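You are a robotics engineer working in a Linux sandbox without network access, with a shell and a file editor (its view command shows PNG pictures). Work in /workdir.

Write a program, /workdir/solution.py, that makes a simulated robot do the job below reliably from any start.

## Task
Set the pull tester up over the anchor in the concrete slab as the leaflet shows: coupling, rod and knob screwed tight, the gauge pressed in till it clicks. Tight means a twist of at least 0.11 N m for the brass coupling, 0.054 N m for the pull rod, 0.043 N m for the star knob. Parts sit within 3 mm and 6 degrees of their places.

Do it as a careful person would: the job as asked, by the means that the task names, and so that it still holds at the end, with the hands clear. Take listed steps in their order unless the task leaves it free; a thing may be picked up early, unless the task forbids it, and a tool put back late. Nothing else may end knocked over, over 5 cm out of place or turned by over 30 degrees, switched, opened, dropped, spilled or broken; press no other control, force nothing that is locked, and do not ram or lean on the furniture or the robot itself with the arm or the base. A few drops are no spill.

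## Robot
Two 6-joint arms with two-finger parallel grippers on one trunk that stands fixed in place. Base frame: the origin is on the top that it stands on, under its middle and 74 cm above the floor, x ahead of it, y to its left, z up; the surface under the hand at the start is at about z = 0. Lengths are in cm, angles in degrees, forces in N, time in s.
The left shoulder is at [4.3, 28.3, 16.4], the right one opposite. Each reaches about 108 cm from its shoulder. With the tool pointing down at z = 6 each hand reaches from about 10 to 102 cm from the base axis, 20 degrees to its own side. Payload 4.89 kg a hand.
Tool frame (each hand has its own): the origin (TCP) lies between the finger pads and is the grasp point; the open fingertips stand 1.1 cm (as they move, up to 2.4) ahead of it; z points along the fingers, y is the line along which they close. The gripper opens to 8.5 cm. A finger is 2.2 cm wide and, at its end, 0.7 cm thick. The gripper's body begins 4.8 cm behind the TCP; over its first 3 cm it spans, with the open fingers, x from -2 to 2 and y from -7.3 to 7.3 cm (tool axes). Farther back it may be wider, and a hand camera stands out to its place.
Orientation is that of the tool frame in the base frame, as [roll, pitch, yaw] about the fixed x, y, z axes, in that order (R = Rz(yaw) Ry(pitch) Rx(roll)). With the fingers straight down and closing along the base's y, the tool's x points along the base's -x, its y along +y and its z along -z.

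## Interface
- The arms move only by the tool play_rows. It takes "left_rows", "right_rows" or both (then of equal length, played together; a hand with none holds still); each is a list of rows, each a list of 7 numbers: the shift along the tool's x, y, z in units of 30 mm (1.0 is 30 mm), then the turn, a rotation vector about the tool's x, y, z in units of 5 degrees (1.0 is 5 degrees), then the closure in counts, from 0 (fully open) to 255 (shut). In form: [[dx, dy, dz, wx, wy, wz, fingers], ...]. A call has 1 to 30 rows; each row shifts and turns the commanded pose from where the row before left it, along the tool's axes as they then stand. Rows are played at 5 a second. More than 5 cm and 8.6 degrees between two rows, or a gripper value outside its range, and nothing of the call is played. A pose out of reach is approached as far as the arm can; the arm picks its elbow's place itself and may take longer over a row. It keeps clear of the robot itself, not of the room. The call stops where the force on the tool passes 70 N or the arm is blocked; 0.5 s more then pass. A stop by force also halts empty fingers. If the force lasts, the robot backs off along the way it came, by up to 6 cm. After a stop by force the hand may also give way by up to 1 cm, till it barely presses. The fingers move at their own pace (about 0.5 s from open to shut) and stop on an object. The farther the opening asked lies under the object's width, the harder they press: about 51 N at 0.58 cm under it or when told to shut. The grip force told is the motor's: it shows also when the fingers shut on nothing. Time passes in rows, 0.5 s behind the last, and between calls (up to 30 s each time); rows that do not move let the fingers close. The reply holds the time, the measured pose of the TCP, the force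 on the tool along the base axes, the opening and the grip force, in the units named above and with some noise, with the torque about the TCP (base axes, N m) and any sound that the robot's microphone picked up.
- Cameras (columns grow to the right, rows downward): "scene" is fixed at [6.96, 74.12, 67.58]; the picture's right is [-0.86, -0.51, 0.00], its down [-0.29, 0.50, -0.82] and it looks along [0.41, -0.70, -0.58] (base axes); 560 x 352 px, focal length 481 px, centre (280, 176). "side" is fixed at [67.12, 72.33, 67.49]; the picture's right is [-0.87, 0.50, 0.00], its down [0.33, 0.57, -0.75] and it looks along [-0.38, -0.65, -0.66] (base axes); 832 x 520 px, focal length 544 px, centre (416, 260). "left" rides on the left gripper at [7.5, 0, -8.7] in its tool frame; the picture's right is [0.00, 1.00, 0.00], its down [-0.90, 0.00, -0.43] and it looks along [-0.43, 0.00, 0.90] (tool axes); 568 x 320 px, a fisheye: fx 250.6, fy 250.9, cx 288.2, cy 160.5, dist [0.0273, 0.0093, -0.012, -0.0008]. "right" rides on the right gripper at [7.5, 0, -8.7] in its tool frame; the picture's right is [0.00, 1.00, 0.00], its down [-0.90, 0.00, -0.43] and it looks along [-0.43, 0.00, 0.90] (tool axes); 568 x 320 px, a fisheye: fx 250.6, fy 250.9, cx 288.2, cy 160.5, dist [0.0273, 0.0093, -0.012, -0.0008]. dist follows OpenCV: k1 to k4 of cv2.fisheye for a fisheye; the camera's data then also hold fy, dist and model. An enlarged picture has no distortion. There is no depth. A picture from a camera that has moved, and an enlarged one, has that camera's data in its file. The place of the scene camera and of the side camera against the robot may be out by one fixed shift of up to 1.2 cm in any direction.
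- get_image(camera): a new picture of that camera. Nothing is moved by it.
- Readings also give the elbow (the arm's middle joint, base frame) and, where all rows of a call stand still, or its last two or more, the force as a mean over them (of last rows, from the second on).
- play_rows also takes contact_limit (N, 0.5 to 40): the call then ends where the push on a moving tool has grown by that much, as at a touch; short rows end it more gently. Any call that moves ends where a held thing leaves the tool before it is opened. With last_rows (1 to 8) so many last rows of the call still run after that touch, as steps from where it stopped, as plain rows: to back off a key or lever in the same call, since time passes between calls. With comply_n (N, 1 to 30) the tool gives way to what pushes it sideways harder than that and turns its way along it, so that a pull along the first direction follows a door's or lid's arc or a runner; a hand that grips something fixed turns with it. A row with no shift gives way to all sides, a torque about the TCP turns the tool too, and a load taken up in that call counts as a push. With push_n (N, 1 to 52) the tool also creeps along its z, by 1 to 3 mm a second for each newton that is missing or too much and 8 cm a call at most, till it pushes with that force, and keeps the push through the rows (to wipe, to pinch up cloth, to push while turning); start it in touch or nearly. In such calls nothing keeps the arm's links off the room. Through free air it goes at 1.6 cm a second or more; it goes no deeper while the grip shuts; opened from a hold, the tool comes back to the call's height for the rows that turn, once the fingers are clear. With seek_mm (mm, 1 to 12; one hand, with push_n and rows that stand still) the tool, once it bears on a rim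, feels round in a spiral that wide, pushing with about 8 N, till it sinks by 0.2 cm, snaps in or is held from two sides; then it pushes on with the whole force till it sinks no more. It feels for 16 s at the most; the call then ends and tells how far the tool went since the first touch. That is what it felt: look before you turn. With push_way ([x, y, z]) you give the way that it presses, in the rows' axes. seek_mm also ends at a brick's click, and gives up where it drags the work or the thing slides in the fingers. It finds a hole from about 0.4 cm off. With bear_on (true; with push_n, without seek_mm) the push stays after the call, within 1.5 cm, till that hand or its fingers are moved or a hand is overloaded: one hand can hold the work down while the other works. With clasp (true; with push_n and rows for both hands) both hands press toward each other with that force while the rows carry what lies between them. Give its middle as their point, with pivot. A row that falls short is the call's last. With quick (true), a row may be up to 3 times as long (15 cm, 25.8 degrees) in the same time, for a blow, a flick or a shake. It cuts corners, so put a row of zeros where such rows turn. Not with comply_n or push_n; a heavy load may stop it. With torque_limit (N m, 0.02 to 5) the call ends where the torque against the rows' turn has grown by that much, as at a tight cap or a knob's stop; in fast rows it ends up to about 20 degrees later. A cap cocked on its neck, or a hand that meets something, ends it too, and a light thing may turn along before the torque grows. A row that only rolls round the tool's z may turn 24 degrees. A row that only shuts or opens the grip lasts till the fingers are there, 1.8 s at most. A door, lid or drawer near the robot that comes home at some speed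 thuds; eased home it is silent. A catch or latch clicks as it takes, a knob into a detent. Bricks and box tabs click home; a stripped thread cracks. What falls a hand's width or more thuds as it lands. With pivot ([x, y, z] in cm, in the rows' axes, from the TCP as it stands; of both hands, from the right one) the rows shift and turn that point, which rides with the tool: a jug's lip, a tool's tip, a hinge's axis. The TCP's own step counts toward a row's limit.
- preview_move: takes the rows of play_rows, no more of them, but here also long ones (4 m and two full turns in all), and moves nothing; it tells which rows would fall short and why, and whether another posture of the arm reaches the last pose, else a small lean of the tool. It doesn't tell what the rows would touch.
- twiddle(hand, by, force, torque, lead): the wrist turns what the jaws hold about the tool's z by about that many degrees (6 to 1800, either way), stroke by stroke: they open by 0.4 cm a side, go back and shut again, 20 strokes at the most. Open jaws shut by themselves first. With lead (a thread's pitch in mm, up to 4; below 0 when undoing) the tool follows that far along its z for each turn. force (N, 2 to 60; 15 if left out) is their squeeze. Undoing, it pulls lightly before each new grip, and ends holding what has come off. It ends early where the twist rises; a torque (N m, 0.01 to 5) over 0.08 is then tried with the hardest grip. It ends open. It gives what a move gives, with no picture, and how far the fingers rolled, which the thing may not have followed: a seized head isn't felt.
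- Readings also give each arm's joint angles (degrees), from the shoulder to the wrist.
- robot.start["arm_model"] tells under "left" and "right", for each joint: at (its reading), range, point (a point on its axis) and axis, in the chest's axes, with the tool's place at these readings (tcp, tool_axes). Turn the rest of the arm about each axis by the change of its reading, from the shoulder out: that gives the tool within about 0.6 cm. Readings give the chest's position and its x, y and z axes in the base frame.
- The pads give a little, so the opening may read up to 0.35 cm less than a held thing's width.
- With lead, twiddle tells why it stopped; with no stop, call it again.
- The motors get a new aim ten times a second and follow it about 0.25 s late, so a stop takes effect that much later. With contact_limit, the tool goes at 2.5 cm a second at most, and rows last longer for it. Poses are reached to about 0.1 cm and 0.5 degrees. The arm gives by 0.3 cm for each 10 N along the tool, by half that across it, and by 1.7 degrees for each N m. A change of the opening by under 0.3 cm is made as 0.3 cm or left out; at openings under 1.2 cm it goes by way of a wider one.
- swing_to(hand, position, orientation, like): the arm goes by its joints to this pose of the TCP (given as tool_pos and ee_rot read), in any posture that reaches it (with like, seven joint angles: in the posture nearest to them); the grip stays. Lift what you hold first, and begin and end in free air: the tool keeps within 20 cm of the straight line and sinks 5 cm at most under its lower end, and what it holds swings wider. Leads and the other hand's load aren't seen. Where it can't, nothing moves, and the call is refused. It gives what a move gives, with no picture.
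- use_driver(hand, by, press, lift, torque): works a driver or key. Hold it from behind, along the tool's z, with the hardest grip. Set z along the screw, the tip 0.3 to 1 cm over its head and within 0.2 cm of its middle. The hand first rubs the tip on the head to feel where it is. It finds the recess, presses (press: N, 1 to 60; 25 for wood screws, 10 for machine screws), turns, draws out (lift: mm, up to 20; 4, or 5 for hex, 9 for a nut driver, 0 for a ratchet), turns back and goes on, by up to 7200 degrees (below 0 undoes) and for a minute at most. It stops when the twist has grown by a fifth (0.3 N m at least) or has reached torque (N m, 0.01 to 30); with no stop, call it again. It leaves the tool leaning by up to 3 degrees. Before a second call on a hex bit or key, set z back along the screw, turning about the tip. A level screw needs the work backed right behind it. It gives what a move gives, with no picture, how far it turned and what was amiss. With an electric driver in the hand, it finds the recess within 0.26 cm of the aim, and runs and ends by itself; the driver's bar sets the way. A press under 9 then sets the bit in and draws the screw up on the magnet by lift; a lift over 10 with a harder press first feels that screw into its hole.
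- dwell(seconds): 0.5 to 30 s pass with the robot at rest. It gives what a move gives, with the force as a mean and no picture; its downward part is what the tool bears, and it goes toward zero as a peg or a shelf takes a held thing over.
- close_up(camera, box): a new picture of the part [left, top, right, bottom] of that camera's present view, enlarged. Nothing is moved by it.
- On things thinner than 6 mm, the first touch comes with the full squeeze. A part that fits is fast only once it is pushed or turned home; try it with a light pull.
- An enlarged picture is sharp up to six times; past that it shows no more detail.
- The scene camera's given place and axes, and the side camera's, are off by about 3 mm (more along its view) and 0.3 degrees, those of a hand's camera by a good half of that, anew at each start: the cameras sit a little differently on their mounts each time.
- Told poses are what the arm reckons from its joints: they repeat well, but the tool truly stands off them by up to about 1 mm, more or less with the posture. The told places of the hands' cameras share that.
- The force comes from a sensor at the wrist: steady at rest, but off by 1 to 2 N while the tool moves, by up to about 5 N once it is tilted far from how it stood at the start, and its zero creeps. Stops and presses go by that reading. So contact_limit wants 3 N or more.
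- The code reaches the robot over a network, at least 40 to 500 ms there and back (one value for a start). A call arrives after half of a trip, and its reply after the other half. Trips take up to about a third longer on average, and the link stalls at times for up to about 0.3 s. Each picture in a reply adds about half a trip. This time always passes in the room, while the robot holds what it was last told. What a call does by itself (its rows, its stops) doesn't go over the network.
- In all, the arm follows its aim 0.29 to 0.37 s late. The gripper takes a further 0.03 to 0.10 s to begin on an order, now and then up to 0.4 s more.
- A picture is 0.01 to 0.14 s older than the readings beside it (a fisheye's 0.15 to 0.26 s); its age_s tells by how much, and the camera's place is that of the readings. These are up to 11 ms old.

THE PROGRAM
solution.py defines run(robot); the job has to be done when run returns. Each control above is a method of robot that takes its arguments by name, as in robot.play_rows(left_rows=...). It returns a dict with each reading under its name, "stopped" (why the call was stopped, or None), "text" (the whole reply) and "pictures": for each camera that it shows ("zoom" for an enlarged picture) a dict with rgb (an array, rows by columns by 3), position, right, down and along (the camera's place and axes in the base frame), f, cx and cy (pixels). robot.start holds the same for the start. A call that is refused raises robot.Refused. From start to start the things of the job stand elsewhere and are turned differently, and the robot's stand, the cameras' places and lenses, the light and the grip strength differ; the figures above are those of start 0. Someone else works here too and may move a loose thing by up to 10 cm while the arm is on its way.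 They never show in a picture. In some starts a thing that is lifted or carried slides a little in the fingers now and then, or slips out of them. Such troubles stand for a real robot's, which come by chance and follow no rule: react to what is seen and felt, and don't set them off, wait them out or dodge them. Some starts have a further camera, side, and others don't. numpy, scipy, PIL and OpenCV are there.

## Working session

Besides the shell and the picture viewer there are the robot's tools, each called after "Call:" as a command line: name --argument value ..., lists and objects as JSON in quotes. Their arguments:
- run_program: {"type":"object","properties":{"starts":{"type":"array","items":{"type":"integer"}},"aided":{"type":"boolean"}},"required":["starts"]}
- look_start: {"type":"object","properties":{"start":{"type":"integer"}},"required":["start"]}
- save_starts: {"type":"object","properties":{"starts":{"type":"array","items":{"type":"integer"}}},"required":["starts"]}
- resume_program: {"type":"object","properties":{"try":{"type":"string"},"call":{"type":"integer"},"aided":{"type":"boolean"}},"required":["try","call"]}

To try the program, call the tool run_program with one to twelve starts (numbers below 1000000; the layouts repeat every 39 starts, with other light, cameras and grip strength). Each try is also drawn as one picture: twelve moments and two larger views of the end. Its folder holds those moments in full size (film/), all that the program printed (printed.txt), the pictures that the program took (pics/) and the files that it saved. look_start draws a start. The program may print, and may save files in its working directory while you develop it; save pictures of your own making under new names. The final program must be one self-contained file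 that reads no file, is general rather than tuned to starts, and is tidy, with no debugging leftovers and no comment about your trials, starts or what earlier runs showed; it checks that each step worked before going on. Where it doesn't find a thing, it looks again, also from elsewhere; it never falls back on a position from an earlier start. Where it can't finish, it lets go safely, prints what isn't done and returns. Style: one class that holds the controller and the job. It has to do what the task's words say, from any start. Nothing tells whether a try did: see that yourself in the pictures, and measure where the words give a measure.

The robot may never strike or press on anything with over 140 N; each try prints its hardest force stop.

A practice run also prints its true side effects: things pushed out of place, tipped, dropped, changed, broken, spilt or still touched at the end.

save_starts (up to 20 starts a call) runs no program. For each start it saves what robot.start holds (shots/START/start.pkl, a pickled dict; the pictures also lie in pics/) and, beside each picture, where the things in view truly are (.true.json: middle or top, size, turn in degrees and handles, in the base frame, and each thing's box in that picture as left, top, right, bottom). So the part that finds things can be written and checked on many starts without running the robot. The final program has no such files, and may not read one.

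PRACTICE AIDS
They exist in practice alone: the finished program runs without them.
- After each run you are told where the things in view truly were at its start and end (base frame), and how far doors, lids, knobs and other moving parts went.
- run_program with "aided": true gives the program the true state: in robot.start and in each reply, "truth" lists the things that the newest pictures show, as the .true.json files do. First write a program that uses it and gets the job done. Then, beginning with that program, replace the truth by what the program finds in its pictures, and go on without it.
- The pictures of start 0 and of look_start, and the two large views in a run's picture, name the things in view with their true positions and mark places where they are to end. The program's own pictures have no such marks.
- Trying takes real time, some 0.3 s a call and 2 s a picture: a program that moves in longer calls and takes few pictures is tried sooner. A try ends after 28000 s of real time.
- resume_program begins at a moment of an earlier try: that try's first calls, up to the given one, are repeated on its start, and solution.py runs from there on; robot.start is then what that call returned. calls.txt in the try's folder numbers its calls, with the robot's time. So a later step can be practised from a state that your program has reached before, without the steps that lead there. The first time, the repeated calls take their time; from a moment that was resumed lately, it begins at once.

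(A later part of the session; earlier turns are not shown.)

```bash
cd /workdir; cat src/m_motion.py src/n_finding.py
```

```text
# --------------------------------------------------------------------------------------------- job

PARKS = [(swing, lift, lift + 90 + bend, 90 + 2 * lift + bend, 90, 0) for swing in (0, 30, -25, 60, 90)
         for lift, bend in ((-20, 0), (-5, -40))]
ROOMY = 2.0
OVER_ALL, OVER_PARTS = 29.0, 12.0
SURE, SEEN = 0.62, 0.45
BERTHS = dict(rod=shift(ROD_HOLE, 1.8), washer=shift(PEG, 2.3))
REVERSIBLE = ('bearing', 'washer')
SPARES, SLIGHT = (1.3, 0.8), 0.9
STEPS_OUT = np.array([0, 0.25, 0.8, 1.5, 2.5, 3.7, 5, 6.5, 8, 10, 12, 14, 16, 18, 20])

# In the leaflet's order: each part's height in its seat, and how far over that it first meets it and may come to rest.
SEATS = dict(coupling=(6.8, 1.0, 0.85), rod=(9.2, 1.0, 1.15), leg=(7.0, 1.45, 0.4), bridge=(12.45, 7.4, 0.3),
             cell=(14.62, 5.25, 0.4), bearing=(17.42, 2.45, 0.7), washer=(18.52, 1.35, 0.7), knob=(18.85, 1.0, 1.15),
             gauge=(15.8, 1.3, 1.0))
TWISTS = dict(coupling=0.22, rod=0.12, knob=0.1)
PITCH, FIRST_TURN = 0.175, 150


def place_of(poses, costs=0.0, entry=0.0, slack=0.6, above=0.0, twist=0):
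    """Where a thing may be put: it is let go at most above over one of the poses, or screwed on by the twist first."""
    return Record(poses=poses, costs=costs, entry=entry, slack=slack, above=above, twist=twist)


def closure_for(width):
    return int(np.clip(round(255 * (1 - (width - 0.05) / OPEN)), 0, 255))


def clicked(reply):
    return any(sound in line for line in reply['text'].splitlines() if 'heard' in line for sound in ('snap', 'click'))


def middle_of(thing):
    return carry(thing.pose, thing.shape.middle)


def name_of(thing):
    return thing.kind.replace('_', ' ')


class PullTesterJob:
    def __init__(self, robot):
        self.robot, self.state = robot, robot.start
        self.shapes = build_models()
        self.random = np.random.default_rng(0)
        self.things = [Record(kind=kind, shape=self.shapes[kind], pose=None, last=None, fast=False)
                       for kind in (*BASES, 'leaflet', *PARTS)]
        self.slab, self.rod_holder = self.things[:2]
        self.offset = dict.fromkeys(HANDS, np.zeros(3))
        self.closure = dict.fromkeys(HANDS, 0)
        self.load = dict.fromkeys(HANDS)
        self.mount = dict.fromkeys(HANDS, np.eye(4))
        far, right = table_corner([robot.start['pictures'][camera] for camera in ('scene', *HANDS)])
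        self.floor = OVER_ALL
        self.active = 'right'
        self.room = np.array([[-28.0, right - 0.5, 0.0], [far + 0.5, 75.0, 130.0]])

    # ------------------------------------------------------------------------------------ readings

    def tool(self, hand):
        axes = Rotation.from_euler('xyz', self.state[hand + '_ee_rot'], degrees=True).as_matrix()
        return frame(axes, self.state[hand + '_tool_pos'] + self.offset[hand])

    def joints(self, hand):
        return np.delete(np.array(self.state[hand + '_joint angles'], float), 2)

    def width(self, hand):
        return float(np.clip(self.state[hand + '_width'], 0, OPEN))

    def force(self, hand):
        return np.array(self.state.get(hand + '_mean force', self.state[hand + '_force']), float)

    # ----------------------------------------------------------------------------------- clearance

    def known(self, without=()):
        apart = [id(thing) for thing in (*without, *self.load.values())]
        return [thing for thing in self.things if id(thing) not in apart and thing.pose is not None]

    def bodies(self, without=()):
        return [placed(thing.shape.solids, thing.pose) for thing in self.known(without)]

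    def world(self, without=()):
        return joined([NOTHING, *self.bodies(without)])

    def arm_bodies(self, hand, joints=None):
        joints = self.joints(hand) if joints is None else joints
        tool, load = forward(hand, joints)[0][0], self.load[hand]
        return [link_solids(hand, joints), placed(pack(hand_solids(self.width(hand))), tool)] + (
            [placed(load.shape.solids, tool @ load.grip)] if load else [])

    def hand_points(self, hand):
        points, load = hand_skin(round(10 * self.width(hand))), self.load[hand]
        return np.vstack([points, carry(load.grip, load.shape.hull)]) if load else points

    def room_gaps(self, points, radii=0.0):
        return (np.minimum(points - self.room[0], self.room[1] - points).min(-1) - radii).min(1)

    def hand_gaps(self, tools, points, without=(), horizon=3.0):
        points = spread(tools, points)
        return np.min([gaps(self.bodies(without) + FIXTURES, points, 0.0, horizon), self.room_gaps(points),
                       points[..., 2].min(1) - self.floor], 0)

    def link_gaps(self, hand, joints):
        """What the links keep from the things, the room and their own arm, beyond the least they need."""
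        tools, links = forward(hand, joints)
        balls, radii = link_balls(links)
        fixtures = [solids for index, solids in enumerate(FIXTURES) if index != HANDS.index(hand)]
        around = np.minimum(gaps(self.bodies() + fixtures, balls[:, 3:], radii[3:], 4.0),
                            self.room_gaps(balls[:, 3:], radii[3:]))
        grip = spread(tools, np.array([[7.5, 0, -10], [0, 0, -1], [0, 3.5, -6], [0, -3.5, -6]]))
        own = length(grip[:, :, None] - balls[:, None, :27]) - radii[:27] - np.array([2.5, 4, 4, 4])[:, None]
        folded = length(balls[:, 27:, None] - balls[:, None, :13]) - radii[27:, None] - radii[:13]
        return np.minimum(around - 0.5, np.minimum(own.min((1, 2)), folded.min((1, 2)) + 1.0) + 1.0)

    def arms_gaps(self, hand, joints, other=None):
        """What this arm keeps from the other, beyond the least it needs."""
        tools, links = forward(hand, joints)
        bodies = self.arm_bodies(OTHER[hand], other)
        return np.minimum(gaps(bodies, *link_balls(links), 12.0),
                          gaps(bodies, spread(tools, self.hand_points(hand)[::4]), 0.0, 12.0)) - 1.5

    def clearance(self, hand, joints, alone=False):
        least = np.minimum(self.link_gaps(hand, joints), self.hand_gaps(forward(hand, joints)[0], self.hand_points(hand)))
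        return least if alone else np.minimum(least, self.arms_gaps(hand, joints))

    # -------------------------------------------------------------------------------------- motion

    def play(self, hand, poses, still=2, **options):
        """Plays a row to each pose and then the still rows; returns why it stopped early, if it did."""
        poses, rows = [self.tool(hand), *poses], []
        for before, after in zip(poses, poses[1:]):
            step = step_of(inverse(before) @ after)
            rows.append([*(step[:3] / 3).tolist(), *(np.degrees(step[3:]) / 5).tolist(), self.closure[hand]])
        rows += [[0] * 6 + [self.closure[hand]]] * still
        for first in range(0, len(rows), 30):
            self.state = self.robot.play_rows(**{hand + '_rows': rows[first:first + 30]}, **options)
            if self.state['stopped']:
                return self.state['stopped']
        return None

    def glide(self, hand, pose, step=3.0, **options):
        return self.play(hand, line(self.tool(hand), pose, step), **options)

    def set_fingers(self, hand, width):
        self.closure[hand] = closure_for(width)
        self.play(hand, [], 2)
        return self.width(hand)

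    def route(self, hand, goal):
        """Rows of joint angles that lead clear of everything to the goal, or None."""
        start = self.joints(hand)
        ends = forward(hand, [start, goal])[0]
        needs = np.minimum(self.clearance(hand, [start, goal]), ROOMY) - 0.2

        def clear(a, b):
            rows = np.linspace(a, b, 2 * len(sweep(hand, [a, b])) + 1)
            away = length(forward(hand, rows)[0][:, None, :3, 3] - ends[:, :3, 3])
            need = np.minimum((needs + 0.1 * away).min(1), ROOMY - 0.2)
            return all(np.all(self.clearance(hand, rows[i::3]) >= need[i::3]) for i in range(min(3, len(rows))))

        if clear(start, goal):
            return sweep(hand, [start, goal])
        rises = [shift(0, 0, rise) @ ends for rise in (6, 12, 20, 28)]
        ways = [list(solve(hand, pair)[keep]) for pair in rises for keep in ([0], [1], [0, 1])]
        for attempt in range(150):
            lifted = solve(hand, rises[self.random.integers(4)])
            middle = (start + goal) / 2 + self.random.normal(size=6) * (25, 20, 25, 25, 10, 25) - (0, 15, 0, 15, 0, 0)
            ways.append([[middle], [lifted[0], middle], [middle, lifted[1]], [lifted[0], middle, lifted[1]]][attempt % 4])
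        for vias in ways:
            corners = [start, *vias, goal]
            if (np.all((vias >= LIMITS[0]) & (vias <= LIMITS[1])) and self.clearance(hand, vias).min() >= needs.min()
                    and all(clear(a, b) for a, b in zip(corners, corners[1:]))):
                return sweep(hand, corners)
        return None

    def follow(self, hand, rows):
        tools = forward(hand, rows)[0]
        stopped = self.play(hand, tools)
        miss = step_of(inverse(tools[-1]) @ self.tool(hand))
        if stopped or length(miss[:3]) > 0.6 or length(miss[3:]) > 0.04:
            raise RuntimeError(f'the {hand} arm did not get where it was sent')

    def make_way(self, hand, needed, sights):
        """Parks the other arm where it leaves this one room for the needed joint angles, and hides none of the sights."""
        other, eye = OTHER[hand], (forward(hand, needed[-1])[0][0] @ CAMERA)[:3, 3]

        def room(park):
            return min(self.arms_gaps(hand, needed, park).min(), 9) - 4 * hidden(link_solids(other, park), sights, eye, -2).any()

        now = room(self.joints(other))
        if now > 7:
            return
        parks = [park for park in np.array(PARKS, float) if self.clearance(other, park, alone=True)[0] > 1]
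        rooms = [room(park) for park in parks]
        for index in np.argsort(np.negative(rooms), kind='stable'):
            if rooms[index] <= now + 1:
                break
            rows = self.route(other, parks[index]) if self.clearance(other, parks[index])[0] > 1 else None
            if rows is not None:
                self.follow(other, rows)
                break

    def travel(self, hand, pose, then=(), sights=np.zeros((0, 3))):
        """Takes the tool to the pose; then names further poses that the other arm must leave room for."""
        goal = solve(hand, pose)[0]
        needed = np.vstack([np.linspace(self.joints(hand), goal, 6), solve(hand, then)])
        if np.isnan(needed).any():
            raise RuntimeError(f'a place is out of the {hand} arm\'s reach')
        self.make_way(hand, needed, sights)
        rows = self.route(hand, goal) if self.clearance(hand, goal)[0] > 0 else None
        if rows is None:
            raise RuntimeError(f'the {hand} arm has no free way')
        self.active = hand
        self.follow(hand, rows)

    # ------------------------------------------------------------------------------------- looking

    def blockers(self, hand):
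        """The robot's solids that may stand in the view of this hand's camera."""
        return joined([placed(pack(finger_solids(self.width(hand) - 0.1)), self.tool(hand)), *FIXTURES,
                       chosen(link_solids(hand, self.joints(hand)), slice(4)), *self.arm_bodies(OTHER[hand])])

    def snap(self, hand, point, radius):
        """An enlarged picture, by this hand's camera, of what lies within the radius of the point."""
        lens = self.robot.start['pictures'][hand]
        local = carry(inverse(self.tool(hand) @ CAMERA), point)
        middle = lens_pixels(lens, local)
        half = np.clip(lens['f'] * math.atan2(radius, length(local)), 47, 150)
        middle = np.clip(middle, half, np.array(lens['rgb'].shape[1::-1]) - half)
        box = np.round(np.hstack([middle - half, middle + half])).astype(int).tolist()
        picture = self.robot.close_up(camera=hand, box=box)['pictures']['zoom']
        view = make_view(picture, self.tool(hand) @ CAMERA @ self.mount[hand], self.blockers(hand))
        view.hand, view.tool = hand, self.tool(hand)
        return view

    def behold(self, point, radius, away, slant, hands=HANDS, unlike=(), facing=None, thing=None):
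        """A picture of the point from about that far away and that slant, and not from where the unlike ones are."""
        rays = np.array([Z] + [unit(Z + math.tan(math.radians(ring)) * heading(angle))
                               for ring in (9, 18, 27, 36, 46) for angle in range(0, 360, 30)])
        eyes = np.vstack([point + rays * away * scale for scale in (1, 1.35)])
        costs = np.repeat([0, 2.0], len(rays)) + np.tile(np.abs(np.degrees(np.arccos(rays[:, 2])) - slant) / 9, 2)
        for view in unlike:
            costs += 12 * np.maximum(0.65 - length(unit(eyes - point) - unit(view.pose[:3, 3] - point)), 0)
        marks = carry(thing.pose, thing.shape.hull[::len(thing.shape.hull) // 16 + 1]) if thing else point[None]
        world = joined(self.bodies([thing]) + FIXTURES)
        world = world if thing else chosen(world, distances(world, marks)[:, 0] > 0.8)
        costs += 7 * np.array([hidden(world, marks, eye).mean() for eye in eyes])
        facings = np.tile([heading(angle) for angle in range(0, 360, 30)], (len(eyes), 1))
        eyes, costs = np.repeat(eyes, 12, 0), np.repeat(costs, 12)
        tools = gaze(eyes, point, facings)
        costs += 3 * (1 + tools[:, 2, 2]) + (0 if facing is None else 8 * (1 - facings @ facing))
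        options = []
        for hand in hands:
            joints = solve(hand, tools)
            effort = costs + np.abs(joints - self.joints(hand)).max(1) / 70 + 1.5 * (hand != self.active)
            options += [(effort[i], hand, i, joints[i]) for i in np.nonzero(~np.isnan(effort))[0]]
        failures = 0
        for _, hand, index, joints in sorted(options, key=lambda option: option[:3]):
            if (hidden(chosen(link_solids(hand, joints), slice(4)), point[None], eyes[index], -1.5)[0]
                    or self.link_gaps(hand, joints)[0] < 1 or self.clearance(hand, joints, alone=True)[0] < ROOMY):
                continue
            try:
                self.travel(hand, tools[index], sights=point[None])
                return self.snap(hand, point, radius)
            except RuntimeError:
                failures += 1
                if failures == 4:
                    break
        return None

    def views_of(self, thing, count=2, hands=HANDS):
        """Close pictures of the thing from different sides."""
        views = []
        for _ in range(count):
            view = self.behold(middle_of(thing), thing.shape.radius + 3, 21 + 0.5 * thing.shape.radius, 30, hands, views, thing=thing)
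            views += [view] if view else []
        return views

    def wide_views(self, points, slant=0, unlike=()):
        views = [self.behold(point, 20, 46, slant, unlike=unlike) for point in points]
        return [view for view in views if view]

    # ------------------------------------------------------------------------------------- finding

    def stations(self):
        """Points of the table over which a camera sees all of it, in the order of a sweep."""
        corner = np.array([self.room[1, 0], self.room[0, 1], 0.0])
        return [corner + (-back, left, 0) for row, left in enumerate(range(26, 99, 18))
                for back in (57, 41, 25)[::1 if row % 2 else -1]]

    def spots(self, step, near=None, within=0.0):
        """A grid over the table, or over the part of it within that distance of a point."""
        far, right = self.room[1, 0], self.room[0, 1]
        grid = np.stack(np.meshgrid(np.arange(far - 78, far - 1, step), np.arange(right + 2, right + 118, step), [0.0]), -1).reshape(-1, 3)
        return grid if near is None else grid[length(grid[:, :2] - near[:2]) < within]

    def candidates(self, thing, views, spots, count=5):
        """Poses at which the views may show the thing, the likeliest first, with their scores."""
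        others, shape = self.known([thing]), thing.shape
        for view in views:
            study(view, others)
        found = search(shape, views, spots, relief(others), self.random, bool(shape.holds), count)
        found.score -= 0.02 * (found.pose[:, 2, 2] < -0.5) + (gaps(self.bodies([thing]), spread(found.pose, shape.hull)) < -0.55)
        return chosen(found, np.argsort(-found.score))

    def survey(self):
        """Finds the slab, the holders, the leaflet and the parts, and how the hands' cameras truly sit."""
        for hand in HANDS:
            self.glide(hand, shift(0, 0, max(0, 36 - self.tool(hand)[2, 3])) @ self.tool(hand), 4, still=1)
        views = self.wide_views(self.stations())
        for thing in self.things[:4]:
            if not self.find_base(thing, views):
                views += self.wide_views(self.stations(), 18)
                if not self.find_base(thing, views):
                    raise RuntimeError(f'the {name_of(thing)} was not found')
        self.floor = OVER_PARTS
        for hand, first in ((self.active, True), (OTHER[self.active], False)):
            self.calibrate_camera(hand, first)
        for view in views:
            view.pose, view.maps, view.known = shift(self.offset[view.hand]) @ view.pose @ self.mount[view.hand], None, []
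        for thing in self.things[1:4]:
            thing.pose = fit(thing.shape, thing.pose, views, self.world([thing]), freedom=FLAT)
        doubtful = []
        for thing in self.things[4:]:
            if thing.kind in BERTHS:
                thing.pose = self.rod_holder.pose @ BERTHS[thing.kind]
                continue
            found = self.candidates(thing, views, self.spots(0.7))
            thing.pose = found.pose[0]
            doubtful += [thing] * bool(found.score[0] < 0.42)
        for thing in doubtful:
            self.find(thing, views)
        self.floor = 0.0

    def find_base(self, thing, views):
        spots = self.spots(2.0)
        found = self.candidates(thing, views, np.repeat(spots[distance(self.world([thing]), spots + Z) > 5], 6, 0), 4)
        if found.score[0] > 0.35:
            thing.pose = fit(thing.shape, found.pose[0], views, self.world([thing]), (0.8, 0.5, 0.3, 0.2, 0.1), FLAT)
        return found.score[0] > 0.35

    def calibrate_camera(self, hand, first):
        """Sees the slab from all round: that tells how the camera sits, and where the slab is by this arm's reckoning."""
        views, slab = [], self.slab
        for index, angle in enumerate(range(90, -270, -60)):
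            view = self.behold(carry(slab.pose, PLATE_TOP * Z), 9, (20, 33)[index % 2], 25, (hand,), views[-2:],
                               heading(angle if hand == 'right' else -angle))
            views += [view] if view else []
        if len(views) < 3:
            raise RuntimeError(f'the {hand} camera can not see the slab')
        moved_by, turned_by, self.mount[hand] = calibrate(slab.shape, slab.pose, views, self.world([slab]))
        accepted = moved_by * (1, 1, 0) * first
        slab.pose = shift(accepted) @ slab.pose @ turn(Z, turned_by * (1 if first else 0.5))
        self.offset[hand] = accepted - moved_by

    def best_fit(self, thing, poses, views):
        """The best of the fits that start from the poses, and its agreement with the views."""
        shape, world = thing.shape, self.world([thing])
        fits = [fit(shape, pose, views, world) for pose in poses]
        merits = [agreement(shape, pose, views, world)[0] - 0.04 * (pose[2, 2] < -0.5) for pose in fits]
        return fits[np.argmax(merits)], max(merits)

    def examine(self, thing):
        """Looks closely where the thing is thought to be; if it is about there, sets its pose and says so."""
        shape, centre = thing.shape, middle_of(thing)
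        views = self.views_of(thing)
        if not views:
            return False
        pose, merit = self.best_fit(thing, [thing.pose, thing.pose @ about(shape.middle, turn(X, 180))], views)
        if merit < SURE:
            found = self.candidates(thing, views, self.spots(0.4, centre, 4), 2)
            pose, merit = self.best_fit(thing, [pose, *found.pose[:6]], views)
        if merit < SEEN:
            return False
        if thing.kind in REVERSIBLE and pose[2, 2] < 0:
            pose = pose @ about(shape.middle, turn(X, 180))
        if tilt_of(pose) < 2.5:
            level = about(carry(pose, shape.middle), aligned(pose[:3, 2], Z)) @ pose
            pose = fit(shape, level, views, self.world([thing]), (0.1, 0.05), LEVEL)
        thing.pose = pose
        return True

    def find(self, thing, views=()):
        """Makes sure of the thing's pose. Where it isn't, looks round that place, and then everywhere, twice."""
        if thing.pose is not None and self.examine(thing):
            return
        last = thing.last if thing.pose is None else middle_of(thing)
        nearby = [last * (1, 1, 0) + 8 * heading(angle) for angle in (0, 120, 240)]
        floor, self.floor, views = self.floor, OVER_PARTS, list(views)
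        tried = []
        try:
            for points, slant, within in (([], 0, 999), (nearby, 9, 22), (self.stations(), 0, 999), (self.stations(), 27, 999)):
                thing.pose, thing.last = None, last
                views += self.wide_views(points, slant)
                if not views:
                    continue
                found = self.candidates(thing, views, self.spots(0.7, last, within))
                for index in leaders(found.score, found.spot, 3.0, 3):
                    if found.score[index] > 0.25 and not any(length(found.spot[index] - spot) < 1 for spot in tried):
                        tried.append(found.spot[index])
                        thing.pose = found.pose[index]
                        if self.examine(thing):
                            return
            thing.pose = None
            raise RuntimeError(f'the {name_of(thing)} was not found')
        finally:
            self.floor = floor
```

```bash
cd /workdir; cat src/o_planning.py src/p_handling.py
```

```text
    # ------------------------------------------------------------------------------------ planning

    def way_out(self, hand, pose, way, width, without, carried=None):
        """How far the tool has to go this way from the pose to be in the open, and what speaks against that path."""
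        tools = receding(pose, way, STEPS_OUT)
        joints = solve(hand, tools)
        count = np.argmax(np.append(np.isnan(joints).any(1) | (np.abs(joints - joints[0]).max(1) > 90), True))
        if not STEPS_OUT[:count].max(initial=0) >= 5:
            return 0, np.inf
        tools, links = tools[:count], self.link_gaps(hand, joints[:count])
        near = self.hand_gaps(tools, hand_skin(round(10 * width)), without)
        free = self.hand_gaps(tools, hand_skin(round(10 * OPEN)) if carried is None else carried, without)
        end = np.argmax(np.minimum(np.minimum(near, free), ROOMY) * (STEPS_OUT[:count] >= 5) * (np.minimum.accumulate(links) > 0))
        if min(near[end], free[end]) < 0.7 or near[0] < 0.03 or STEPS_OUT[end] < 5:
            return 0, np.inf
        return STEPS_OUT[end], tightness(near[1:end + 1].min()) + tightness(links[:end + 1].min() / 3) / 2

    def placing(self, hand, thing, grip, width, place):
        """The best of the place's poses for a thing held like that, and the ways in and out; None if there is none."""
        tools = shift(0, 0, place.above) @ place.poses @ inverse(grip)
        joints = solve(hand, tools)
        costs = place.costs + 2 * (1 + tools[:, 2, 2]) + np.abs(joints[:, 5]) / 400
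        costs[np.isnan(costs) | (tools[:, 2, 2] > -0.42)] = np.inf
        order, best = np.argsort(costs)[:min(72, np.isfinite(costs).sum())], Record(cost=np.inf)
        if len(order):
            costs[order] += tightness(self.hand_gaps(shift(0, 0, 0.25) @ tools[order], hand_skin(round(10 * (width + SLIGHT))), [thing]))
        for index in sorted(order, key=lambda index: costs[index])[:24]:
            tool, cost = tools[index], costs[index]
            if cost >= best.cost:
                break
            if place.twist:
                turned = solve(hand, [about(place.poses[index, :3, 3], turn(Z, -place.twist * k / 4)) @ tool for k in range(5)])
                if not np.abs(np.diff(turned, axis=0)).max() < 60 or self.link_gaps(hand, turned).min() < 0:
                    continue
            rise, against = self.way_out(hand, tool, Z, width + SLIGHT, [thing], carry(grip, thing.shape.hull))
            back, also = self.way_out(hand, tool, -tool[:3, 2], width + SLIGHT, [thing])
            if cost + (against + also) / 2 < best.cost:
                best = Record(cost=cost + (against + also) / 2, pose=place.poses[index], rise=rise + place.above)
        return best if best.cost < np.inf else None

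    def plan(self, thing, place, most_lean):
        """The best hand and grasp for taking the thing to the place; None if there is none."""
        options, own = grasps(thing.shape), [placed(thing.shape.solids, np.eye(4))]
        options = chosen(options, options.straight if place.twist else options.lean <= most_lean)
        tools = thing.pose @ options.pose
        joints = {hand: solve(hand, tools) for hand in HANDS}
        costs = options.cost + 2 * (1 + tools[:, 2, 2])
        order = np.nonzero((tools[:, 2, 2] < -0.4) & ~(np.isnan(joints['left']) & np.isnan(joints['right'])).any(1))[0]
        queue = [(costs[index], 0, index, None) for index in order]
        heapq.heapify(queue)
        placings = {}
        while queue:
            cost, stage, index, facts = heapq.heappop(queue)
            tool, width, grip = tools[index], options.width[index], inverse(options.pose[index])
            if stage == 0:
                snug = gaps(own, carry(options.pose[index], hand_skin(round(10 * width) + 4))[None])[0] > 0.08
                for spare in SPARES * bool(snug):
                    gap = self.hand_gaps(receding(tool, -tool[:3, 2], (0, 0.25)), hand_skin(round(10 * (width + spare))))
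                    for hand in HANDS:
                        turning = np.abs(joints[hand][index, 5]) / 400 + 0.3 * (hand != self.active)
                        if gap[0] > 0.03 and gap[1] > 0 and turning >= 0:
                            heapq.heappush(queue, (cost + turning + tightness(gap[1]), 1, index, (hand, spare)))
                    if gap[1] > 0.45 or gap[0] < -0.4:
                        break
            elif stage == 1:
                hand, spare = facts
                key = hand, options.family[index], index * (thing.shape.period > 60)
                if placings.get(key, True) is None:
                    continue
                stand, against = self.way_out(hand, tool, -tool[:3, 2], width + spare, ())
                if against == np.inf:
                    continue
                lifts = [(*self.way_out(hand, tool, way, width, [thing], carry(grip, thing.shape.hull)), way)
                         for way in (Z, unit(Z - tool[:3, 2]), -tool[:3, 2])]
                lift, also, way = min(lifts, key=lambda lift: lift[1] + 3 * (1 - lift[2][2]))
                if also < np.inf and key not in placings:
                    placings[key] = self.placing(hand, thing, grip, width, place)
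                if also < np.inf and placings[key]:
                    heapq.heappush(queue, (cost + (against + also) / 2 + placings[key].cost, 2, index,
                                           (hand, spare, stand, tuple(lift * way))))
            else:
                hand, spare, stand, lift = facts
                return Record(hand=hand, grasp=options.pose[index], width=width, spare=spare, stand=stand,
                              lift=np.array(lift), cost=cost, lean=options.lean[index], place=place)
        return None

    def free_place(self, thing, tilt):
        """Where to set the thing down with that tilt, in the open, so that it can be taken anew."""
        spots = self.spots(2.5)
        room = np.minimum(distance(joined([self.world([thing]), *FIXTURES]), spots + 2 * Z) - thing.shape.radius,
                          self.room_gaps(spots[:, None] + 30 * Z) - 8)
        merits = np.minimum(room, 9) - 0.05 * length(spots - self.slab.pose[:3, 3]) - 99 * (spots[:, 0] < 12)
        best = leaders(merits, spots, 12, 4)
        rolls = [np.eye(4)] if not tilt else [turn(Z, 30) @ spin for spin in SPINS[::max(1, thing.shape.period % 120 // 15)]]
        axes = np.array([spin @ turn(Y, tilt) @ roll for spin in SPINS[::2 if tilt else 1] for roll in rolls])[:, :3, :3]
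        poses = resting(thing.shape, np.tile(axes, (len(best), 1, 1)), np.repeat(spots[best], len(axes), 0), relief([]))
        return place_of(poses, costs=np.repeat(merits.max() - merits[best], len(axes)) / 3, above=0.1)

    def plan_for(self, thing, seat):
        """How to take the thing to its seat or, if no one grip serves for that, to where it lies handier."""
        tilt = tilt_of(thing.pose)
        direct = self.plan(thing, seat, 50) if tilt < 115 else None
        if direct and direct.cost < 7:
            return direct
        berth = place_of(self.rod_holder.pose @ BERTHS['rod'] @ SPINS, entry=1.0, slack=0.6)
        plan = self.plan(thing, berth if thing.kind == 'rod' else self.free_place(thing, 0), 60) if tilt < 125 else None
        if direct and (not plan or direct.cost < plan.cost + 3):
            return direct
        return (plan or self.plan(thing, self.free_place(thing, thing.shape.side), 155)
                or self.plan(thing, self.free_place(thing, tilt), 180))

    # ------------------------------------------------------------------------------------ handling

    def confirm(self, thing, hand):
        """One picture from where the hand is; if it shows the thing about where it is thought to be, how far off."""
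        view, world = self.snap(hand, middle_of(thing), thing.shape.radius + 2), self.world([thing])
        pose = fit(thing.shape, thing.pose, [view], world, freedom=FLAT[:, :3 if thing.shape.period else 2])
        merit, shown = agreement(thing.shape, pose, [view], world)
        return pose if merit > SEEN and shown > 0.3 else None

    def pick(self, thing, plan):
        hand, tool = plan.hand, thing.pose @ plan.grasp
        self.travel(hand, tool @ shift(0, 0, -plan.stand), [tool, shift(plan.lift) @ tool])
        seen = self.confirm(thing, hand)
        if seen is None or length(seen[:3, 3] - thing.pose[:3, 3]) > 0.35:
            raise RuntimeError(f'the {name_of(thing)} is no longer where it was')
        thing.pose, tool = seen, seen @ plan.grasp
        self.set_fingers(hand, plan.width + plan.spare)
        self.glide(hand, tool @ shift(0, 0, -3.5), 1.0, still=0, contact_limit=6)
        if not self.state['stopped']:
            self.glide(hand, tool, 0.4, contact_limit=5)
        if length(self.tool(hand)[:3, 3] - tool[:3, 3]) > 0.3:
            raise RuntimeError(f'the fingers met something on their way to the {name_of(thing)}')
        if not -0.75 < self.set_fingers(hand, 0) - plan.width < 0.35:
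            self.set_fingers(hand, max(plan.width, self.width(hand)) + plan.spare)
            raise RuntimeError(f'the fingers missed the {name_of(thing)}')
        grip = inverse(self.tool(hand)) @ thing.pose
        centre = carry(grip, thing.shape.middle[2] * Z)
        thing.grip = shift(-centre[1] * Y) @ about(centre, aligned(grip[:3, 2], unit(grip[:3, 2] * (1, 0, 1)))) @ grip
        thing.width, thing.fast, self.load[hand] = self.width(hand), False, thing
        raised = shift(plan.lift) @ self.tool(hand)
        if self.glide(hand, shift(unit(plan.lift) * 2.5) @ self.tool(hand), 0.5, still=0, contact_limit=15) or self.glide(hand, raised, 2):
            raise RuntimeError(f'the {name_of(thing)} did not come up')

    def holds(self, hand):
        return abs(self.width(hand) - self.load[hand].width) < 0.65

    def check_grip(self, hand):
        """Sees how the held thing sits between the fingers now; it may have slid or turned there."""
        thing, tool = self.load[hand], self.tool(hand)
        if not self.holds(hand):
            raise RuntimeError(f'the {name_of(thing)} slipped out of the fingers')
        shape, expected, world = thing.shape, tool @ thing.grip, self.world()
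        views = [self.snap(hand, carry(expected, shape.middle), shape.radius + 1.5)]
        pinch = carry(tool, (0, 0, fingertip(thing.width) - 0.8))

        def settled(start, play):
            """A fit that keeps near the expected pose, by so much along and about the tool's axes."""
            def prior(pose, centre):
                back = step_of(shift(-centre) @ expected @ inverse(pose) @ shift(centre))
                rows = np.kron(np.eye(2), tool[:3, :3].T) * 0.009 / np.array(play)[:, None]
                return rows, rows @ back
            spin = np.outer(np.hstack([0, 0, 0, expected[:3, 2]]), [1] * bool(shape.period))
            freedom = np.hstack([np.eye(6, 3), np.hstack([0, 0, 0, tool[:3, 1]])[:, None], spin])
            pose = fit(shape, start, views, world, freedom=freedom, prior=prior)
            return pose, agreement(shape, pose, views, world)[0]

        pose, merit = settled(expected, (0.15, 0.06, 0.06, 0.03, 0.03, 0.03))
        starts = [expected] if merit > SURE else [shift(slide) @ about(pinch, turn(tool[:3, 1], swing)) @ expected
                                                  for slide in (0 * Z, -0.5 * Z, -1.1 * Z) for swing in (0, 9, -9, 20, -20)]
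        slid, better = max((settled(start, (1, 0.06, 1, 0.3, 0.3, 0.3)) for start in starts), key=lambda found: found[1])
        if max(merit, better) < 0.35:
            raise RuntimeError(f'the {name_of(thing)} can not be made out in the fingers')
        thing.grip = inverse(tool) @ (slid if better > merit + 0.07 else pose)
        return merit, better, step_of(inverse(tool) @ expected), step_of(inverse(tool) @ pose), step_of(inverse(tool) @ slid)

    def put(self, hand, place):
        """Takes the held thing over the place and lowers it till it sits there; returns the pose it was meant for."""
        thing = self.load[hand]
        way = self.placing(hand, thing, thing.grip, thing.width, place)
        if way is None:
            return None

        def over(height):
            return shift(0, 0, height) @ way.pose @ inverse(thing.grip)

        self.travel(hand, over(way.rise), [over(0)])
        self.check_grip(hand)
        if self.glide(hand, over(place.entry + 1.0), 1.0, contact_limit=6):
            raise RuntimeError(f'the {name_of(thing)} met something over its place')
        self.check_grip(hand)
        self.glide(hand, over(place.entry + 0.5), 0.5, contact_limit=6)
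        self.glide(hand, over(place.entry + 0.4), 0.5, still=3, contact_limit=6)
        thing.weight = self.force(hand)[2]
        self.seat(hand, over(0)[2, 3], place.slack)
        return way.pose

    def seat(self, hand, level, slack):
        """Lowers the tool to that level; where what it holds bears on a rim before, feels round for the way in."""
        for attempt in range(3):
            if attempt:
                self.play(hand, [], 4, push_n=10, seek_mm=2 + attempt, push_way=(-self.tool(hand)[2, :3]).tolist())
            tool = self.tool(hand)
            self.glide(hand, shift(0, 0, level - 0.35 - tool[2, 3]) @ tool, 0.25, contact_limit=5)
            if not self.holds(hand):
                break
            if self.tool(hand)[2, 3] < level + slack:
                return
        raise RuntimeError(f'the {name_of(self.load[hand])} did not go into its place')

    def let_go(self, hand, spare=SLIGHT):
        thing, self.load[hand] = self.load[hand], None
        thing.pose = self.tool(hand) @ thing.grip
        self.set_fingers(hand, thing.width + spare)

    def withdraw(self, hand):
        """Takes the hand into the open, back along its fingers or straight up, and opens it if it is empty."""
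        tool, thing = self.tool(hand), self.load[hand]
        if self.clearance(hand, self.joints(hand), alone=True)[0] < 1:
            paths = [receding(tool, way, STEPS_OUT[2:]) for way in ([Z] if thing else [-tool[:3, 2], Z])]
            points = self.hand_points(hand) if thing else np.vstack([self.hand_points(hand), hand_skin(round(10 * OPEN))])
            path = max(paths, key=lambda path: min(self.hand_gaps(path, self.hand_points(hand)).min(), 0.1))
            path = path[np.logical_and.accumulate(~np.isnan(solve(hand, path)).any(1))]
            if len(path):
                self.glide(hand, path[0], 0.5, still=0)
                self.glide(hand, path[np.argmax(self.hand_gaps(path, points, horizon=ROOMY + 1))], 1.0, contact_limit=15)
        if not thing and self.closure[hand]:
            self.set_fingers(hand, OPEN + 1)

    def recover(self):
        """Sorts out what the hands still hold, and takes them into the open."""
        for hand in HANDS:
            thing = self.load[hand]
            if thing:
                self.play(hand, [], 3)
                if not self.holds(hand):
                    thing.pose, thing.last, self.load[hand] = None, self.tool(hand)[:3, 3], None
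            self.withdraw(hand)

    # ----------------------------------------------------------------------------------- fastening

    def start_thread(self, hand):
        """Gives the held part its first half turn without letting go, and tries with a light pull that it has caught."""
        start, thing = self.tool(hand), self.load[hand]
        foot = (start @ thing.grip)[:3, 3]
        self.play(hand, [shift(0, 0, -PITCH * angle / 360) @ about(foot, turn(Z, -angle)) @ start
                         for angle in np.linspace(0, FIRST_TURN, 21)[1:]], 3)
        turned, pressing = self.tool(hand), self.force(hand)[2]
        self.glide(hand, shift(0, 0, 0.03 * max(pressing - thing.weight, 0) + 0.2) @ turned, 0.1, still=4)
        pull = thing.weight - self.force(hand)[2]
        if pull < 2.5:
            raise RuntimeError(f'the {name_of(thing)}\'s thread did not catch')
        self.glide(hand, shift(0, 0, -0.03 * pull) @ self.tool(hand), 0.1)
        return pressing, pull

    def tighten(self, hand, thing, seat):
        """Screws the part that stands between the open fingers down till the twist rises."""
        tool = self.tool(hand)
        self.glide(hand, shift((seat.poses[0] - tool)[:2, 3], 0) @ about(tool[:3, 3], aligned(tool[:3, 2], -Z)) @ tool, 0.3)
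        for _ in range(5):
            self.state = self.robot.twiddle(hand=hand, by=1800, force=20, torque=TWISTS[thing.kind], lead=10 * PITCH)
            self.closure[hand] = closure_for(self.width(hand))
            if self.state['stopped']:
                break
        thing.pose, thing.fast = seat.poses[0], 'twist' in (self.state['stopped'] or '')
        if not thing.fast:
            raise RuntimeError(f'the {name_of(thing)} did not come tight')

    def press_home(self, hand, pushes):
        """Pushes down ever harder till the click is heard; says whether it was."""
        for push in pushes:
            self.play(hand, [], 5, push_n=push, push_way=(-self.tool(hand)[2, :3]).tolist())
            if clicked(self.state):
                return True
        return False

    def fasten(self, thing, seat):
        """Comes over a part that sits loose in its seat, and screws it tight or presses it home."""
        width, low, _, _ = thing.shape.holds[0]
        if not seat.twist:
            width, low = 0, thing.shape.height
        grip = inverse(shift(0, 0, low + 0.3 + fingertip(width)) @ DOWN)
        there = place_of(upright(thing.pose[:3, 3]) @ SPINS)
        for hand in (self.active, OTHER[self.active]):
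            way = self.placing(hand, thing, grip, max(width, 2 * thing.shape.radius * (thing.kind == 'knob')), there)
            if way:
                tool = way.pose @ inverse(grip)
                self.travel(hand, shift(0, 0, way.rise) @ tool, [tool])
                self.set_fingers(hand, width and width + 2.0)
                if self.glide(hand, tool, 0.5, contact_limit=6) and seat.twist:
                    raise RuntimeError(f'the fingers met something on their way to the {name_of(thing)}')
                if seat.twist:
                    self.tighten(hand, thing, seat)
                else:
                    thing.fast = self.press_home(hand, (12, 22, 32, 42, 52))
                return self.withdraw(hand)
        raise RuntimeError(f'no hand gets at the {name_of(thing)}')

    # ------------------------------------------------------------------------------------- the job

    def seat_of(self, thing):
        """The place that the leaflet gives the part."""
        height, entry, slack = SEATS[thing.kind]
        pose, spins = self.slab.pose @ shift(0, 0, height), SPINS
        if thing.kind == 'leg':
            legs = [id(other) for other in self.things if other.kind == 'leg']
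            pose = pose @ shift(SOCKET_CIRCLE * heading(120 * legs.index(id(thing))))
        elif thing.kind == 'gauge':
            pose = upright(carry(self.part('cell').pose, PORT * X) * (1, 1, 0) + height * Z)
        elif thing.kind == 'cell':
            spins = turn(Z, -90)[None]
        elif thing.kind == 'bridge':
            spins = SPINS[::8]
        return place_of(pose @ spins, entry=entry, slack=slack, above=0.35 * (thing.kind in REVERSIBLE),
                        twist=FIRST_TURN * (thing.kind in TWISTS))

    def part(self, kind):
        return next(thing for thing in self.things if thing.kind == kind)

    def height_in(self, thing, seat):
        """How far the thing stands over its seat, if it is in line with it."""
        off = thing.pose[:3, 3] - seat.poses[0, :3, 3]
        askew = thing.shape.period > 60 and min(between(thing.pose[:3, 0], pose[:3, 0]) for pose in seat.poses) > 4.5
        return np.inf if length(off[:2]) > 0.28 or tilt_of(thing.pose) > 6 or askew else off[2]

    def set_down(self, hand):
        thing = self.load[hand]
        for tilt in (0, thing.shape.side, 180):
            if self.put(hand, self.free_place(thing, tilt)) is not None:
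                self.let_go(hand)
                return self.withdraw(hand)
        raise RuntimeError(f'there is no place to set the {name_of(thing)} down')

    def deliver(self, hand, place, seat):
        """Takes the held part to the place, and makes it fast if that is its seat."""
        thing = self.load[hand]
        if self.put(hand, place) is None:
            return self.set_down(hand)
        if place is seat and seat.twist:
            self.start_thread(hand)
            self.let_go(hand, 0.9)
            self.tighten(hand, thing, seat)
        elif place is seat and thing.kind == 'gauge':
            thing.fast = self.press_home(hand, (10, 17, 24, 31))
            self.let_go(hand)
        else:
            self.let_go(hand)
        if place is seat:
            thing.pose = min(seat.poses, key=lambda pose: between(pose[:3, 0], thing.pose[:3, 0]))
        return self.withdraw(hand)

    def advance(self, thing, seat):
        """Brings the part one step nearer to sitting in its seat; says whether it does so already."""
        for hand in HANDS:
            if self.load[hand]:
                self.deliver(hand, seat, seat) if self.load[hand] is thing else self.set_down(hand)
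                return False
        self.find(thing)
        height = self.height_in(thing, seat)
        if (seat.twist or thing.kind == 'gauge') and not thing.fast and height < seat.slack:
            self.fasten(thing, seat)
        elif height < 0.25:
            return True
        else:
            plan = self.plan_for(thing, seat)
            if plan is None:
                raise RuntimeError(f'no hand gets at the {name_of(thing)}')
            self.pick(thing, plan)
            self.deliver(plan.hand, plan.place, seat)
        return False

    def install(self, thing):
        if thing.kind == 'gauge':
            self.find(self.part('cell'))
        for _ in range(12):
            try:
                if self.advance(thing, self.seat_of(thing)):
                    return
            except (RuntimeError, self.robot.Refused) as trouble:
                print(f'Trying again: {trouble}.')
                self.recover()
        raise RuntimeError(f'the {name_of(thing)} could not be fitted')

    def run(self):
        steps = [thing for kind in SEATS for thing in self.things if thing.kind == kind]
        try:
            self.survey()
            while steps:
                self.install(steps[0])
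                del steps[0]
            print('The pull tester is set up.')
        except (RuntimeError, self.robot.Refused) as trouble:
            print(f'Stopped: {trouble}. Not fitted: {", ".join(map(name_of, steps))}.')


def run(robot):
    PullTesterJob(robot).run()
```

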